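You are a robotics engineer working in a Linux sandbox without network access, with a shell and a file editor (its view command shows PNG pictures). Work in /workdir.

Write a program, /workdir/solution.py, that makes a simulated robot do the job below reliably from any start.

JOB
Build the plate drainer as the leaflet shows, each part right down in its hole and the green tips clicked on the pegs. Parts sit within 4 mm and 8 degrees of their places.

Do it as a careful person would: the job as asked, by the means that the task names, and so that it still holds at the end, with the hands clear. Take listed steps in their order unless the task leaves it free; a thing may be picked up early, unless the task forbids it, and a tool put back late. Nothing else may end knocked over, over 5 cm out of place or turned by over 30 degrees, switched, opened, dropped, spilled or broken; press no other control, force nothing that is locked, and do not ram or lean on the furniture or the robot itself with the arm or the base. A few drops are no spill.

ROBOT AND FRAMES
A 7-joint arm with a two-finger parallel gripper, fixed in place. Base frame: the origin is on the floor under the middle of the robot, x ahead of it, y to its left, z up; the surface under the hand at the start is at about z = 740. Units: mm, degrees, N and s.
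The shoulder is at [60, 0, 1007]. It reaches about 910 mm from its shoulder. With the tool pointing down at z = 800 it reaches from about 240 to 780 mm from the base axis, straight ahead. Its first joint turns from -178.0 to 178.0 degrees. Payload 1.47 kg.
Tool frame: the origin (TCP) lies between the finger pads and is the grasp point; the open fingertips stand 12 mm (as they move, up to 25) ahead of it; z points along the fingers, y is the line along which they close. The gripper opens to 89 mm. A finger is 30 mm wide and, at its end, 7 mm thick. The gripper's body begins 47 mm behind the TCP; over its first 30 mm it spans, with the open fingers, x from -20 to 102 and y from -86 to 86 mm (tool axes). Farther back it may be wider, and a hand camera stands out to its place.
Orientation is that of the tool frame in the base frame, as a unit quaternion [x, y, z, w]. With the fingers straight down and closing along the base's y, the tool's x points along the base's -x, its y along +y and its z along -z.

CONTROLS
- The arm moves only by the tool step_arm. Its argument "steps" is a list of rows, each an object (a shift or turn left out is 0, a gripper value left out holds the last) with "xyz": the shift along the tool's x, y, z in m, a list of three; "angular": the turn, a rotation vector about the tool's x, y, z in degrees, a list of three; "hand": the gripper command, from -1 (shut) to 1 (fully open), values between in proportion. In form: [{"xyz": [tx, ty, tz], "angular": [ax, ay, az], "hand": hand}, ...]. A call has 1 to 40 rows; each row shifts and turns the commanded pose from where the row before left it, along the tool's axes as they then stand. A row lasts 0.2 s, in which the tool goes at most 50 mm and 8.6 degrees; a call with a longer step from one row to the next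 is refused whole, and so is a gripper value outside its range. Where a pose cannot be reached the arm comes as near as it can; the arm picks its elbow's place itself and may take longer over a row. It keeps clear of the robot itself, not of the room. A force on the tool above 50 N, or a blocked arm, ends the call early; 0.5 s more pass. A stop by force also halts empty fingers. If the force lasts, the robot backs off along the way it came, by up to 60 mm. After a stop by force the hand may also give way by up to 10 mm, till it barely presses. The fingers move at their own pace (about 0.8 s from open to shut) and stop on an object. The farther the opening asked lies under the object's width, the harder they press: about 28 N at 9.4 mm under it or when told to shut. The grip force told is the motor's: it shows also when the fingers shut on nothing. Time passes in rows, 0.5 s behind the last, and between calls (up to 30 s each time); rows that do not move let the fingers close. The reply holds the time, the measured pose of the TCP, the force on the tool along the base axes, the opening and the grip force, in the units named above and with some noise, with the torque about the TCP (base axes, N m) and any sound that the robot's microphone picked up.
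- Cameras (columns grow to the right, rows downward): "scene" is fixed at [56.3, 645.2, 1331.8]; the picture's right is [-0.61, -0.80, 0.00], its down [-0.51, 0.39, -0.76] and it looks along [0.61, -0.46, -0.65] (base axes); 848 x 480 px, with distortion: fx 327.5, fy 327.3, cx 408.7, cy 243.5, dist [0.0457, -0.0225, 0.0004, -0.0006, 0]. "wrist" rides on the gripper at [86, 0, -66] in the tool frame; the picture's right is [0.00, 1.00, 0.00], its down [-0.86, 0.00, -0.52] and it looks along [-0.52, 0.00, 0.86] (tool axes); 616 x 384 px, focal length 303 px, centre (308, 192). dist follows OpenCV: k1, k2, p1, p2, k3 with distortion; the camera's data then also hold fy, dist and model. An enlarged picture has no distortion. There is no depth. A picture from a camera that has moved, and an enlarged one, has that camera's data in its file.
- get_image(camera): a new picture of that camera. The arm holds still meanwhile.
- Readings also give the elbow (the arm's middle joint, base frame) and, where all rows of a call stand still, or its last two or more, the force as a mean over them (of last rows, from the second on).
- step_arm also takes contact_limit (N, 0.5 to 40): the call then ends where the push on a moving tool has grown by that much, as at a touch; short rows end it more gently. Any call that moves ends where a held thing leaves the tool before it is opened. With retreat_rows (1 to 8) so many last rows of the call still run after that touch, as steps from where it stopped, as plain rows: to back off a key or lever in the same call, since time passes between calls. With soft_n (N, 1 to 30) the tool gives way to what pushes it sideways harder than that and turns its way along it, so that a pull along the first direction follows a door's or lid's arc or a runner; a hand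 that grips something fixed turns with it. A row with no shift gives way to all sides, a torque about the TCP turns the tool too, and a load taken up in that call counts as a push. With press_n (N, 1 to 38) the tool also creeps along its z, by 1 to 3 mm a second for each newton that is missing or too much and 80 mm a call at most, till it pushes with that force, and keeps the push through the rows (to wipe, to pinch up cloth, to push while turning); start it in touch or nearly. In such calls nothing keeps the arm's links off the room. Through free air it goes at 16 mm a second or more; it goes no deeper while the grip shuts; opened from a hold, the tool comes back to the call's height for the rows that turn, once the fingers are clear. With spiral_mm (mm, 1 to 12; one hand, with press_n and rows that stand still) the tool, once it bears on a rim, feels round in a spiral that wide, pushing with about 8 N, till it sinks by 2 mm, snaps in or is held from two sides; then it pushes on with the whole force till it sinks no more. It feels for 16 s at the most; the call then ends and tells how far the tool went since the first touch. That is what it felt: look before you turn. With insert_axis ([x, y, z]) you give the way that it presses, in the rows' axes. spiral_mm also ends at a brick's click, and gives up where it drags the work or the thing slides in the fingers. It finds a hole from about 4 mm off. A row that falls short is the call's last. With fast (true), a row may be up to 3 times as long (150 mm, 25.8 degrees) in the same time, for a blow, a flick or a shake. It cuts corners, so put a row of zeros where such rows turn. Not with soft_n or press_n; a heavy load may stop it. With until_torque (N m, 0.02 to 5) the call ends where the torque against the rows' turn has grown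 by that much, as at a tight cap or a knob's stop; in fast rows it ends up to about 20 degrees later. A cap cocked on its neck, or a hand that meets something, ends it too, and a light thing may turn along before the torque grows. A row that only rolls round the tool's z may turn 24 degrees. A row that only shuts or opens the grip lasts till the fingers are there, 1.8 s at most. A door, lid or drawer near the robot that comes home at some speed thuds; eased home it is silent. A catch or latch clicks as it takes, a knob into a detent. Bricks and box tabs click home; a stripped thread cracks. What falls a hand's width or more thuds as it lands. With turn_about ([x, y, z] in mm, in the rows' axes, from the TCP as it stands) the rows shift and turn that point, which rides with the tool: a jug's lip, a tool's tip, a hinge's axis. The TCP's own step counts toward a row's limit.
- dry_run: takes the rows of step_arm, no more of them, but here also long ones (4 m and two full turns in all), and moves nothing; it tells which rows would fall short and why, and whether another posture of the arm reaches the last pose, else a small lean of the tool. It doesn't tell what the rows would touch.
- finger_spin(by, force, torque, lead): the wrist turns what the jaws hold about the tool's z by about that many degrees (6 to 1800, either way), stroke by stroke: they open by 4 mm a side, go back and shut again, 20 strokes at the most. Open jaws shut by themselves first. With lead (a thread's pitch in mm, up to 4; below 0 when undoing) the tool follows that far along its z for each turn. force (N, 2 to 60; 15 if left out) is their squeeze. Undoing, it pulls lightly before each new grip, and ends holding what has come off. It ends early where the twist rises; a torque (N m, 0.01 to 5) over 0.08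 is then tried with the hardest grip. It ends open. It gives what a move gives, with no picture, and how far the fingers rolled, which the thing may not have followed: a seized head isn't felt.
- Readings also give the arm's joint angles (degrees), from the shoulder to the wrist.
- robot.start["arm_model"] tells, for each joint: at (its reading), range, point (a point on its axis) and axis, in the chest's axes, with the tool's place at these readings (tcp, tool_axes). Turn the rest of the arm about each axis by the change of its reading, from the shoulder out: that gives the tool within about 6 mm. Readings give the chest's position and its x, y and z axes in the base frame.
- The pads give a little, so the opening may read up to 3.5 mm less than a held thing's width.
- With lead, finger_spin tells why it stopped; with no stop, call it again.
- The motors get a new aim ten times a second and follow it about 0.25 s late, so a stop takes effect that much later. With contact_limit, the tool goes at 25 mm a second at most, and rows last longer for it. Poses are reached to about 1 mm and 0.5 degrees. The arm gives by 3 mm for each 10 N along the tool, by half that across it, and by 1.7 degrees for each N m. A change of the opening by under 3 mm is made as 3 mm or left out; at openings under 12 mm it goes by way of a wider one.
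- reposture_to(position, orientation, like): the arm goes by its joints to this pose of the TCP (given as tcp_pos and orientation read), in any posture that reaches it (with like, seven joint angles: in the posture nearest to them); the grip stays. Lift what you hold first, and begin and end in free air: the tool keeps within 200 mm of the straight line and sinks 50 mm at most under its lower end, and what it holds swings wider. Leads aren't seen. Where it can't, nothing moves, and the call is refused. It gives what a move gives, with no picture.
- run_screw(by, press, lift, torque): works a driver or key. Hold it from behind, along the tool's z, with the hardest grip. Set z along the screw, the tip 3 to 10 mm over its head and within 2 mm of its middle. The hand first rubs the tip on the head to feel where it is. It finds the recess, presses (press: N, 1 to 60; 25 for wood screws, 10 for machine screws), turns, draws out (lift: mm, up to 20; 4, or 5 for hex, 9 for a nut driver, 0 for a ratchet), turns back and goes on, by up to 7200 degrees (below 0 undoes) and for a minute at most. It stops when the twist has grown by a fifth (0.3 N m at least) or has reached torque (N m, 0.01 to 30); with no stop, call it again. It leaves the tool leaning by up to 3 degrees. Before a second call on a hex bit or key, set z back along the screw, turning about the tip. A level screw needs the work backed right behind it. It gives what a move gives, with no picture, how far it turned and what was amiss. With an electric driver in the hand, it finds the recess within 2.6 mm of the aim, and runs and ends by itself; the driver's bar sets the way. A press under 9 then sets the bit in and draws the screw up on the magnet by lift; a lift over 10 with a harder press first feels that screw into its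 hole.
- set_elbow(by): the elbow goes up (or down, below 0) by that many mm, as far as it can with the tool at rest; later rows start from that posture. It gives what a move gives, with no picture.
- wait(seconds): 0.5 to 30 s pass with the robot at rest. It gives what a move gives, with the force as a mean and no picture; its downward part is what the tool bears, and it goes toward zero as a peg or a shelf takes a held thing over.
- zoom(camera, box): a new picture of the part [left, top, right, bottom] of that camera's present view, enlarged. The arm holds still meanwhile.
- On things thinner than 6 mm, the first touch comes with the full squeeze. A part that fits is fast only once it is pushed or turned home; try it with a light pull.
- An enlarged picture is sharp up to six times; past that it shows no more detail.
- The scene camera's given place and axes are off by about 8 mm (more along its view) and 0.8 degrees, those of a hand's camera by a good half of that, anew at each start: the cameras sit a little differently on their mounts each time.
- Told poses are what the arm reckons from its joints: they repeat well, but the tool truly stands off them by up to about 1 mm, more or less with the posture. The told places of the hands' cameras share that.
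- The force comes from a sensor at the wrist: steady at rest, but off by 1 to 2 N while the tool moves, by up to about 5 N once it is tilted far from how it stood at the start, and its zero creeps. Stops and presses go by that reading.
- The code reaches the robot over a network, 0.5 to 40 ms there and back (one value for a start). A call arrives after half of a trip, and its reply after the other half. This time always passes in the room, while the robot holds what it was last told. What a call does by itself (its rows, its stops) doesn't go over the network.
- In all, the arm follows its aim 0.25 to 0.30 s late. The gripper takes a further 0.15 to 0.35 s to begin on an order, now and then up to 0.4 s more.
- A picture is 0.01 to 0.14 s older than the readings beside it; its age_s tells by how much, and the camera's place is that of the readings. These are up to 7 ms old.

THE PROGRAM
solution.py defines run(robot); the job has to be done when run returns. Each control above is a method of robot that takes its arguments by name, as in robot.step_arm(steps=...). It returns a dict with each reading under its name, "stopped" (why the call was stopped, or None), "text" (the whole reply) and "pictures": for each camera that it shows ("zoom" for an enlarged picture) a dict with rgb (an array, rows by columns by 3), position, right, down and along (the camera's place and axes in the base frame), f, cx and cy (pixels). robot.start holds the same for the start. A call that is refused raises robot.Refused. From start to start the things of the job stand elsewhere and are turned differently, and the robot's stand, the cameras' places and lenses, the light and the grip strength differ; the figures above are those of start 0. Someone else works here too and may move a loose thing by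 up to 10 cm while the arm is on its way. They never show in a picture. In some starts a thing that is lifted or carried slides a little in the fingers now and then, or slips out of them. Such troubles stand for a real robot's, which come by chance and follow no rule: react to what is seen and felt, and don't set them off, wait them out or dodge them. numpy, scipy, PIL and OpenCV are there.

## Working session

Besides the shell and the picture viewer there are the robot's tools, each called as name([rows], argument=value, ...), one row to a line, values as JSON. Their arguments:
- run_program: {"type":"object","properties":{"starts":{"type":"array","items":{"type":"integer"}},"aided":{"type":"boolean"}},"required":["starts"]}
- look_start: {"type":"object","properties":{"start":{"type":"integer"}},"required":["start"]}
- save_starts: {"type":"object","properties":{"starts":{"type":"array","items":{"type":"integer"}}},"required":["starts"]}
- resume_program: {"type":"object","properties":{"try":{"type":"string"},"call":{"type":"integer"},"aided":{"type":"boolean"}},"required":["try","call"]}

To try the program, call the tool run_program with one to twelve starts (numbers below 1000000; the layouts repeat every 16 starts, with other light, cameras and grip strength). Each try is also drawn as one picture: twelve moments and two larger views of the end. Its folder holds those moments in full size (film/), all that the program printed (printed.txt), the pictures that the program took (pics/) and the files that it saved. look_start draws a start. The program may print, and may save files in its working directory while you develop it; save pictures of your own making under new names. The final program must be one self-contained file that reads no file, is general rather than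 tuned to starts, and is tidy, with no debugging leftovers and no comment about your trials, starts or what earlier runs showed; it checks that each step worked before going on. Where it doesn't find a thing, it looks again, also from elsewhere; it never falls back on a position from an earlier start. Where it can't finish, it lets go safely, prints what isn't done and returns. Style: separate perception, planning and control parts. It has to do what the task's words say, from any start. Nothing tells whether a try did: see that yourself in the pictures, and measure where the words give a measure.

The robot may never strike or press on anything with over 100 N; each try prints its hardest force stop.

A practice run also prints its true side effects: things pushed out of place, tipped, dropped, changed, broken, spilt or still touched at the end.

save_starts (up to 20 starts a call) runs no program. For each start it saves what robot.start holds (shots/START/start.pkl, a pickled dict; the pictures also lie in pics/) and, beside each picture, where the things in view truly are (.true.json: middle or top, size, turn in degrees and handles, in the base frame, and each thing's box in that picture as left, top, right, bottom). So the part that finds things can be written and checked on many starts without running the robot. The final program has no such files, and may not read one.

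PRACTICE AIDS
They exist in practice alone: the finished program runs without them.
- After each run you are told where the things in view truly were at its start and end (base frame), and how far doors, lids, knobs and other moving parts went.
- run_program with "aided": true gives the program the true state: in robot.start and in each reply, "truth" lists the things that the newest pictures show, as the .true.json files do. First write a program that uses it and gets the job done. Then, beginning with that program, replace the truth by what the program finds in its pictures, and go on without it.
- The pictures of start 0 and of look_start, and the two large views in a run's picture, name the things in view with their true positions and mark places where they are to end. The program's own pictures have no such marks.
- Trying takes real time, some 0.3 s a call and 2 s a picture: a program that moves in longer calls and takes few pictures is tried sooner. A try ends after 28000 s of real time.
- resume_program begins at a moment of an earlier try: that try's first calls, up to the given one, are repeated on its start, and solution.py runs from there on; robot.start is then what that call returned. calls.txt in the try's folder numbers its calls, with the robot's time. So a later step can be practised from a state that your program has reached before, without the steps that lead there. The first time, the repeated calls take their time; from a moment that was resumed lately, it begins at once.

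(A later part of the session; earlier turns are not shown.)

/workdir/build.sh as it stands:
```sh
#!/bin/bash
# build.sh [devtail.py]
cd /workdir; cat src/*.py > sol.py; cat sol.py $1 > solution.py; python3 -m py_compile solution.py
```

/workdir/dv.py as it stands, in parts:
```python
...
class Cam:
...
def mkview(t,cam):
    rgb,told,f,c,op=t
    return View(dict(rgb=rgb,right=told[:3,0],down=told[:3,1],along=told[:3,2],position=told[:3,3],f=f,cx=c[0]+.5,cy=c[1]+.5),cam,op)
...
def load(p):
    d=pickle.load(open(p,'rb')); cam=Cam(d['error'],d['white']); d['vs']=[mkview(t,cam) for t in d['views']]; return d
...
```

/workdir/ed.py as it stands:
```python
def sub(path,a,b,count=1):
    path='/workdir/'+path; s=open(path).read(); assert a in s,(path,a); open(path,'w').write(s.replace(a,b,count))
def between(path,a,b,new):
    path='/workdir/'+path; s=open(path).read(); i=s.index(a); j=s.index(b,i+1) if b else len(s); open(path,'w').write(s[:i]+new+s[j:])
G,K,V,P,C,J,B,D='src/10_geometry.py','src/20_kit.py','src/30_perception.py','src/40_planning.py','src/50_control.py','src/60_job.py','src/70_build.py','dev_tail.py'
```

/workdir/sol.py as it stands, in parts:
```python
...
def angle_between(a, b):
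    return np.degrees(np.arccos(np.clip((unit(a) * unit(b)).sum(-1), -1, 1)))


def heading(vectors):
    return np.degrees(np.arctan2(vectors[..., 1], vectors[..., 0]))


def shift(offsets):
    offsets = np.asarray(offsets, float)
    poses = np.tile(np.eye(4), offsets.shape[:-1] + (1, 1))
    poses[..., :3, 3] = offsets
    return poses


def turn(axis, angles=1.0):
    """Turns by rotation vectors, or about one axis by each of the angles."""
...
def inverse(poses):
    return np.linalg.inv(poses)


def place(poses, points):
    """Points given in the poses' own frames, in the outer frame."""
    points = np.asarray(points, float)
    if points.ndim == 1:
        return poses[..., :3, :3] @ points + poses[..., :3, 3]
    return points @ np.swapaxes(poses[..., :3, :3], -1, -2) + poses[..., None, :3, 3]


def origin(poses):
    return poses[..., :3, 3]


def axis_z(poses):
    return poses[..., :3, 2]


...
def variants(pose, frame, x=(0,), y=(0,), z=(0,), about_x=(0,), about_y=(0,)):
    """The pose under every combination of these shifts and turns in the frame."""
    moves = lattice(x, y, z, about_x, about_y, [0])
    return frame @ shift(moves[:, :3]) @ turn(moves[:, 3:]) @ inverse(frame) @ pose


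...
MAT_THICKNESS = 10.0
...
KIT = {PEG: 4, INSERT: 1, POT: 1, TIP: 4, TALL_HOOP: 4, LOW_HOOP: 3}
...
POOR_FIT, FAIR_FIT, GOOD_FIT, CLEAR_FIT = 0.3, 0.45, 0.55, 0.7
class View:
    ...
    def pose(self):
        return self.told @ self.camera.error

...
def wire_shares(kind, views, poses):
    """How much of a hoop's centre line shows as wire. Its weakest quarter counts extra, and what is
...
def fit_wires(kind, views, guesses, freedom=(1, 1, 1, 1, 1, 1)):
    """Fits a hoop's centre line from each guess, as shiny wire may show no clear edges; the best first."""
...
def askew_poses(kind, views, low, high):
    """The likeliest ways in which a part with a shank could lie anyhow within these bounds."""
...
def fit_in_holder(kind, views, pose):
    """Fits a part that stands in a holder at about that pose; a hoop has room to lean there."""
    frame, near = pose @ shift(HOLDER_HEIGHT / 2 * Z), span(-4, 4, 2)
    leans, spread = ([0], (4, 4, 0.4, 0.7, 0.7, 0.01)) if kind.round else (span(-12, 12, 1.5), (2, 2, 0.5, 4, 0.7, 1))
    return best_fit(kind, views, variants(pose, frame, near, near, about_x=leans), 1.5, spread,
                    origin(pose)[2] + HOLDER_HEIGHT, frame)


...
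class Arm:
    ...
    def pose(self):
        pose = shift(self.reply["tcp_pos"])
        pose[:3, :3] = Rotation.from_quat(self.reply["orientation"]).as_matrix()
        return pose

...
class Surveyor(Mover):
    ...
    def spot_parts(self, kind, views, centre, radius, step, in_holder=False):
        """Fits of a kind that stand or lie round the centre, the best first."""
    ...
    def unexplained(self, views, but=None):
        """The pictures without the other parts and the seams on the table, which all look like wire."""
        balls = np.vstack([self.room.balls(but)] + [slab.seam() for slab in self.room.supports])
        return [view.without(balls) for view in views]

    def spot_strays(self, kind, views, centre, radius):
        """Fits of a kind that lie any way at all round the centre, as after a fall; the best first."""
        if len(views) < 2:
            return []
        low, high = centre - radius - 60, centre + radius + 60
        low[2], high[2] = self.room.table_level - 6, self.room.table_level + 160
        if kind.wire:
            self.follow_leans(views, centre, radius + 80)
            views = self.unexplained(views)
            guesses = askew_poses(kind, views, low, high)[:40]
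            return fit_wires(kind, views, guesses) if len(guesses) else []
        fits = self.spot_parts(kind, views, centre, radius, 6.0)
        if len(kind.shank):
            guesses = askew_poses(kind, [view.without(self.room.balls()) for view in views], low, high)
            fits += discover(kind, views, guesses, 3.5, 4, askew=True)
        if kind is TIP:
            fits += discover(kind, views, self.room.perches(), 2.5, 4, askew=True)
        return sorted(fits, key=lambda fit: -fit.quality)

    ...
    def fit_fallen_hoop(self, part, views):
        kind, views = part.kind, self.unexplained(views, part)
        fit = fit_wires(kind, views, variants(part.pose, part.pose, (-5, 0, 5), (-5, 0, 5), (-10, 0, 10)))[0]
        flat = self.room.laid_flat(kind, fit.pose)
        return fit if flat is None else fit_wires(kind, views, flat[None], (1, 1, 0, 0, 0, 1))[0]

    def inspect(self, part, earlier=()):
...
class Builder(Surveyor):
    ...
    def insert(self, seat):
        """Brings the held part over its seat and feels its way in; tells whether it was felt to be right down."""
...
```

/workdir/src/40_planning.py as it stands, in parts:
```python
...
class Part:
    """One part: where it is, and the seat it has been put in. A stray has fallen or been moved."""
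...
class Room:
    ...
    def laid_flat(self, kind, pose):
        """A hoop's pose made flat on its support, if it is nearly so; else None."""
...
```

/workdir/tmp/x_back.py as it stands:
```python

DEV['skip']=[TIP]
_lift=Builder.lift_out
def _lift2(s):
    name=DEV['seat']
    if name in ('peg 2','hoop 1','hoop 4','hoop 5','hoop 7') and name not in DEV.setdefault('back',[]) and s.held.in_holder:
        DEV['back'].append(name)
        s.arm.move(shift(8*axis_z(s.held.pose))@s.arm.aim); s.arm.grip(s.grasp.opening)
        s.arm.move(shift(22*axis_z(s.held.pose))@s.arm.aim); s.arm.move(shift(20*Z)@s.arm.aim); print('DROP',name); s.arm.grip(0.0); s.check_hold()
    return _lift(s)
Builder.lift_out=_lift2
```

```bash
cd /workdir && grep -n "GOOD_FIT.*=" src/*.py | head -2; cat dv.py | head -40; cat > tmp/e92.py <<'EOF'
from ed import *
sub(J,'''            views = self.unexplained(views)
            guesses = askew_poses(kind, views, low, high)[:40]
            return fit_wires(kind, views, guesses) if len(guesses) else []
        fits = self.spot_parts(kind, views, centre, radius, 6.0)
''','''            bare = self.unexplained(views)
            guesses = askew_poses(kind, bare, low, high)[:40]
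            fits = fit_wires(kind, bare, guesses) if len(guesses) else []
            return [self.back_in_rack(fit, views) for fit in fits[:1]] + fits[1:]
        fits = self.spot_parts(kind, views, centre, radius, 6.0)
''')
sub(J,'''    def spot_strays(self''','''    def back_in_rack(self, fit, views):
        """An upright hoop may have dropped back into its rack: the fit of it there, if that is better."""
        if not Part(fit.kind, fit.pose).upright:
            return fit
        foot = shift((*origin(fit.pose)[:2], self.room.table_level + MAT_THICKNESS))
        racked = fit_in_holder(fit.kind, views, foot @ turn(Z, heading(fit.pose[:3, 0])))
        return racked if racked.quality > max(GOOD_FIT, fit.quality) else fit

    def spot_strays(self''')
sub(J,'''        kind, views = part.kind, self.unexplained(views, part)
        fit = fit_wires(kind, views, variants(part.pose, part.pose, (-5, 0, 5), (-5, 0, 5), (-10, 0, 10)))[0]
        flat = self.room.laid_flat(kind, fit.pose)
        return fit if flat is None else fit_wires(kind, views, flat[None], (1, 1, 0, 0, 0, 1))[0]
''','''        kind, bare = part.kind, self.unexplained(views, part)
        fit = fit_wires(kind, bare, variants(part.pose, part.pose, (-5, 0, 5), (-5, 0, 5), (-10, 0, 10)))[0]
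        flat = self.room.laid_flat(kind, fit.pose)
        if flat is None:
            return self.back_in_rack(fit, views)
        return fit_wires(kind, bare, flat[None], (1, 1, 0, 0, 0, 1))[0]
''')
EOF
PYTHONPATH=. python3 tmp/e92.py; ./build.sh; grep -l "inspect" tmp/t*.py | tail -3
```

```text
src/30_perception.py:5:POOR_FIT, FAIR_FIT, GOOD_FIT, CLEAR_FIT = 0.3, 0.45, 0.55, 0.7
import json,glob,pickle,os,time,sys
import numpy as np,cv2
from PIL import Image
from sol import *
np.set_printoptions(precision=2,suppress=True,linewidth=150)
class Cam:
    def __init__(s,error=None,white=None):
        s.error=np.eye(4) if error is None else error; s.white=np.ones(3,np.float32) if white is None else white
def pic(png):
    j=json.load(open(png[:-4]+'.json')); j=dict(j); j['rgb']=np.array(Image.open(png).convert('RGB')); return j
def mkview(t,cam):
    rgb,told,f,c,op=t
    return View(dict(rgb=rgb,right=told[:3,0],down=told[:3,1],along=told[:3,2],position=told[:3,3],f=f,cx=c[0]+.5,cy=c[1]+.5),cam,op)
def survey(path):
    d=pickle.load(open(path,'rb')); cam=Cam(d['error'],d['white'])
    return d['board'],cam,[mkview(t,cam) for t in d['views']]
def draw(view,items,scale=2,crop=None,floor=None):
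    im=cv2.resize(view.rgb.astype(np.uint8),None,fx=scale,fy=scale,interpolation=cv2.INTER_CUBIC)
    for kind,pose,col in items:
        _,px,n,w=view.expect(kind.outline,pose,floor)
        for p in px[w>0]:
            q=((p+.5)*scale-.5); cv2.circle(im,(int(round(q[0])),int(round(q[1]))),0 if scale<3 else 1,col,-1)
    if crop is not None:
        c=(view.project(crop[0])+.5)*scale; r=crop[1]
        im=cv2.getRectSubPix(im,(2*r,2*r),(float(c[0]),float(c[1])))
    return im
def sheet(ims,cols,out='tmp/m.png'):
    h=max(i.shape[0] for i in ims); w=max(i.shape[1] for i in ims); rows=(len(ims)+cols-1)//cols
    S=np.zeros((rows*h,cols*w,3),np.uint8)
    for k,i in enumerate(ims): S[k//cols*h:k//cols*h+i.shape[0],k%cols*w:k%cols*w+i.shape[1]]=i
    Image.fromarray(S).save(out)
NAMES={'cutlery pot':'pot','pot drain insert':'insert','peg tip':'tip','glass peg':'peg','tall plate hoop':'tall hoop','low saucer hoop':'low hoop'}
def truth(st):
    t=json.load(open(glob.glob(f'shots/{st%16}/pics/*scene.true.json')[0]))
    t=t.get('things',t) if isinstance(t,dict) else t
    return [(NAMES[x['name']],np.array(x['centre']),x['tilt'],x['yaw']) for x in t if x['name'] in NAMES]
def nearest(st,kind,pose):
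    m=place(pose,kind.middle); c=[(length(x[1]-m),m-x[1],x[2]) for x in truth(st) if x[0]==kind.name]
    return min(c,key=lambda a:a[0])[1:] if c else None
def offline(st,path=None,cls=None):
tmp/t80.py
tmp/t81.py
tmp/t82.py
```

```bash
cd /workdir && cat > tmp/t212.py <<'EOF'
from dv import *
import re
KN={k.name:k for k in KIT}
def one(f):
    D=pickle.load(open(f,'rb')); run=os.path.dirname(f)
    ST=pickle.load(open(sorted(glob.glob(run+'/state_*.pkl'))[0],'rb'))
    if not D['items'] or not D['items'][0][0].endswith('hoop'): return
    name,pose=D['items'][0]; kind=KN[name]
    if axis_z(pose)[2]<0.9: return
    cam=Cam(D['error'],D['white']); views=[mkview(t,cam) for t in D['views']]
    t=time.process_time()
    foot = shift((*origin(pose)[:2], ST['level'] + MAT_THICKNESS))
    r=fit_in_holder(kind, views, foot @ turn(Z, heading(pose[:3, 0])))
    inb=lambda p: place(inverse(D['board'])@p,kind.middle).round(0)
    return '%s %s wire %.2f %s %d -> racked %.2f v%d %s %d  %.1fs'%(f[5:],name[:4],wire_shares(kind,views,pose[None])[0],inb(pose),angle_between(axis_z(pose),Z),r.quality,r.views,inb(r.pose),angle_between(axis_z(r.pose),Z),time.process_time()-t)
fs=sorted(glob.glob('runs/059_start225/o*hoop*_hunt.pkl')+glob.glob('runs/059_start225/o*hoop*_inspect.pkl'))
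fs+=sorted(glob.glob('runs/059_start228/o0[1-3]*hoop1_hunt.pkl')+glob.glob('runs/059_start228/o0[1-3]*hoop1_inspect.pkl'))
fs+=sorted(glob.glob('runs/0[3-5][0-8]_start*/o*hoop*_inspect.pkl'))
for f in fs:
    try: r=one(f)
    except Exception as e: r=None
    if r: print(r,flush=True)
EOF
timeout 200 python3 -c "import sys; sys.path.insert(0,'.'); exec(open('tmp/t212.py').read())"
```

```text
059_start225/o017_hoop1_hunt.pkl tall wire 0.68 [-11. 251.  28.] 10 -> racked 0.73 v5 [-11. 252.  28.] 8  0.9s
059_start225/o018_hoop1_inspect.pkl tall wire 0.72 [-11. 251.  29.] 9 -> racked 0.79 v2 [-11. 251.  28.] 8  0.5s
059_start225/o032_hoop4_hunt.pkl tall wire 0.75 [-12. 417.  30.] 7 -> racked 0.73 v5 [-12. 416.  28.] 8  0.8s
059_start225/o033_hoop4_inspect.pkl tall wire 0.49 [-12. 417.  30.] 6 -> racked 0.84 v2 [-12. 417.  28.] 9  0.4s
059_start225/o040_hoop5_hunt.pkl low  wire 0.58 [ -9. 208.  14.] 10 -> racked 0.78 v5 [-10. 208.  11.] 9  0.6s
059_start225/o041_hoop5_inspect.pkl low  wire 0.37 [-10. 208.  14.] 9 -> racked 0.69 v2 [-11. 209.  11.] 10  0.3s
059_start225/o049_hoop7_hunt.pkl low  wire 0.82 [-11. 382.  12.] 7 -> racked 0.86 v5 [-11. 381.  11.] 9  0.7s
059_start225/o050_hoop7_inspect.pkl low  wire 0.60 [-11. 382.  12.] 8 -> racked 0.85 v2 [-11. 382.  11.] 8  0.3s
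059_start228/o017_hoop1_hunt.pkl tall wire 0.59 [-10. 241.  30.] 1 -> racked 0.70 v5 [-10. 242.  28.] 1  0.6s
059_start228/o018_hoop1_inspect.pkl tall wire 0.41 [-10. 241.  30.] 1 -> racked 0.73 v2 [ -9. 242.  28.] 1  0.3s
059_start228/o019_hoop1_hunt.pkl tall wire 0.57 [ -9. 242.  29.] 1 -> racked 0.72 v5 [-10. 242.  28.] 1  0.6s
059_start228/o020_hoop1_inspect.pkl tall wire 0.50 [-10. 242.  27.] 1 -> racked 0.77 v2 [-10. 243.  27.] 2  0.3s
059_start228/o022_hoop1_hunt.pkl tall wire 0.58 [ -8. 237.  29.] 7 -> racked 0.72 v5 [ -8. 237.  28.] 8  0.6s
059_start228/o023_hoop1_inspect.pkl tall wire 0.53 [ -8. 237.  29.] 7 -> racked 0.86 v2 [ -9. 238.  28.] 8  0.3s
059_start228/o024_hoop1_hunt.pkl tall wire 0.55 [ -7. 236.  28.] 8 -> racked 0.69 v5 [ -8. 237.  28.] 8  0.6s
059_start228/o025_hoop1_inspect.pkl tall wire 0.60 [ -7. 237.  30.] 9 -> racked 0.79 v2 [ -8. 238.  28.] 8  0.3s
059_start228/o029_hoop1_inspect.pkl tall wire 0.41 [ -4. 245.  26.] 14 -> racked 0.55 v2 [ -7. 244.  27.] 13  0.3s
031_start104/o059_hoop7_inspect.pkl low  wire 0.49 [-10. 377.  18.] 2 -> racked 0.89 v2 [-10. 376.  12.] 0  0.6s
036_start112/o057_hoop7_inspect.pkl low  wire 0.54 [-11. 381.  17.] 7 -> racked 0.80 v2 [-12. 381.  12.] 9  0.6s
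036_start113/o036_hoop4_inspect.pkl tall wire 0.43 [-11. 417.  33.] 6 -> racked 0.76 v2 [-11. 417.  27.] 9  0.5s
036_start113/o039_hoop4_inspect.pkl tall wire 0.44 [-11. 417.  33.] 7 -> racked 0.76 v2 [-11. 417.  27.] 9  0.5s
036_start114/o028_hoop1_inspect.pkl tall wire 0.54 [ -9. 252.  33.] 8 -> racked 0.80 v2 [ -9. 252.  27.] 8  0.5s
036_start114/o049_hoop5_inspect.pkl low  wire 0.60 [-10. 283.  17.] 6 -> racked 0.87 v2 [-10. 282.  10.] 9  0.6s
036_start114/o052_hoop5_inspect.pkl low  wire 0.56 [-10. 283.  17.] 6 -> racked 0.82 v2 [ -9. 282.   9.] 8  0.6s
038_start133/o046_hoop6_inspect.pkl low  wire 0.63 [ -9. 290.  23.] 22 -> racked 0.30 v2 [-11. 289.  12.] 15  0.5s
038_start135/o042_hoop3_inspect.pkl tall wire 0.30 [-14. 378.  48.] 10 -> racked 0.52 v2 [-11. 378.  27.] 10  0.4s
040_start145/o051_hoop7_inspect.pkl low  wire 0.36 [ -9. 210.  17.] 3 -> racked 0.72 v2 [ -9. 210.  11.] 4  0.6s
040_start145/o054_hoop7_inspect.pkl low  wire 0.54 [ -9. 207.  17.] 8 -> racked 0.81 v2 [ -9. 208.  11.] 8  0.6s
040_start145/o057_hoop7_inspect.pkl low  wire 0.54 [ -9. 208.  17.] 8 -> racked 0.81 v2 [ -9. 208.  11.] 8  0.5s
047_start189/o049_hoop4_inspect.pkl tall wire 0.25 [ -8. 417.  33.] 8 -> racked 0.79 v2 [ -8. 417.  27.] 8  0.5s
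047_start195/o045_hoop5_inspect.pkl low  wire 0.38 [-11. 208.  17.] 8 -> racked 0.73 v2 [-10. 208.  11.] 9  0.5s
056_start218/o051_hoop7_inspect.pkl low  wire 0.79 [-12. 393.  23.] 25 -> racked 0.38 v1 [-13. 380.  12.] 6  0.6s
```

```bash
cd /workdir && ./build.sh && awk 'length>120' solution.py | head; python3 -m py_compile solution.py && wc solution.py && diff tmp/final_057.py solution.py
```

```text
  2410  14627 121299 solution.py
1269,1270c1269,1271
<         """The pose raised out of its support, into which a fit may reach a little."""
<         balls = Part(kind, pose).balls()
---
>         """The pose raised out of its support, into which a fit may reach a little; unless the part stands in holes."""
>         part = Part(kind, pose)
>         balls = part.balls()
1272c1273
<         return shift(depths[depths < 7].max(initial=0) * Z) @ pose
---
>         return pose if part.in_holder else shift(depths[depths < 7].max(initial=0) * Z) @ pose
1855a1857,1864
>     def back_in_rack(self, fit, views):
>         """An upright hoop may have dropped back into its rack: the fit of it there, if that is better."""
>         if not Part(fit.kind, fit.pose).upright:
>             return fit
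>         foot = shift((*origin(fit.pose)[:2], self.room.table_level + MAT_THICKNESS))
>         racked = fit_in_holder(fit.kind, views, foot @ turn(Z, heading(fit.pose[:3, 0])))
>         return racked if racked.quality > max(GOOD_FIT, fit.quality) else fit
> 
1864,1866c1873,1876
<             views = self.unexplained(views)
<             guesses = askew_poses(kind, views, low, high)[:40]
<             return fit_wires(kind, views, guesses) if len(guesses) else []
---
>             bare = self.unexplained(views)
>             guesses = askew_poses(kind, bare, low, high)[:40]
>             fits = fit_wires(kind, bare, guesses) if len(guesses) else []
>             return [self.back_in_rack(fit, views) for fit in fits[:1]] + fits[1:]
1938,1939c1948,1949
<         kind, views = part.kind, self.unexplained(views, part)
<         fit = fit_wires(kind, views, variants(part.pose, part.pose, (-5, 0, 5), (-5, 0, 5), (-10, 0, 10)))[0]
---
>         kind, bare = part.kind, self.unexplained(views, part)
>         fit = fit_wires(kind, bare, variants(part.pose, part.pose, (-5, 0, 5), (-5, 0, 5), (-10, 0, 10)))[0]
1941c1951,1953
<         return fit if flat is None else fit_wires(kind, views, flat[None], (1, 1, 0, 0, 0, 1))[0]
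---
>         if flat is None:
>             return self.back_in_rack(fit, views)
>         return fit_wires(kind, bare, flat[None], (1, 1, 0, 0, 0, 1))[0]
```

```bash
cd /workdir && cp solution.py tmp/final_060.py && mkdir -p tmp/src_060 && cp src/*.py tmp/src_060/
```

```text
(no output)
```

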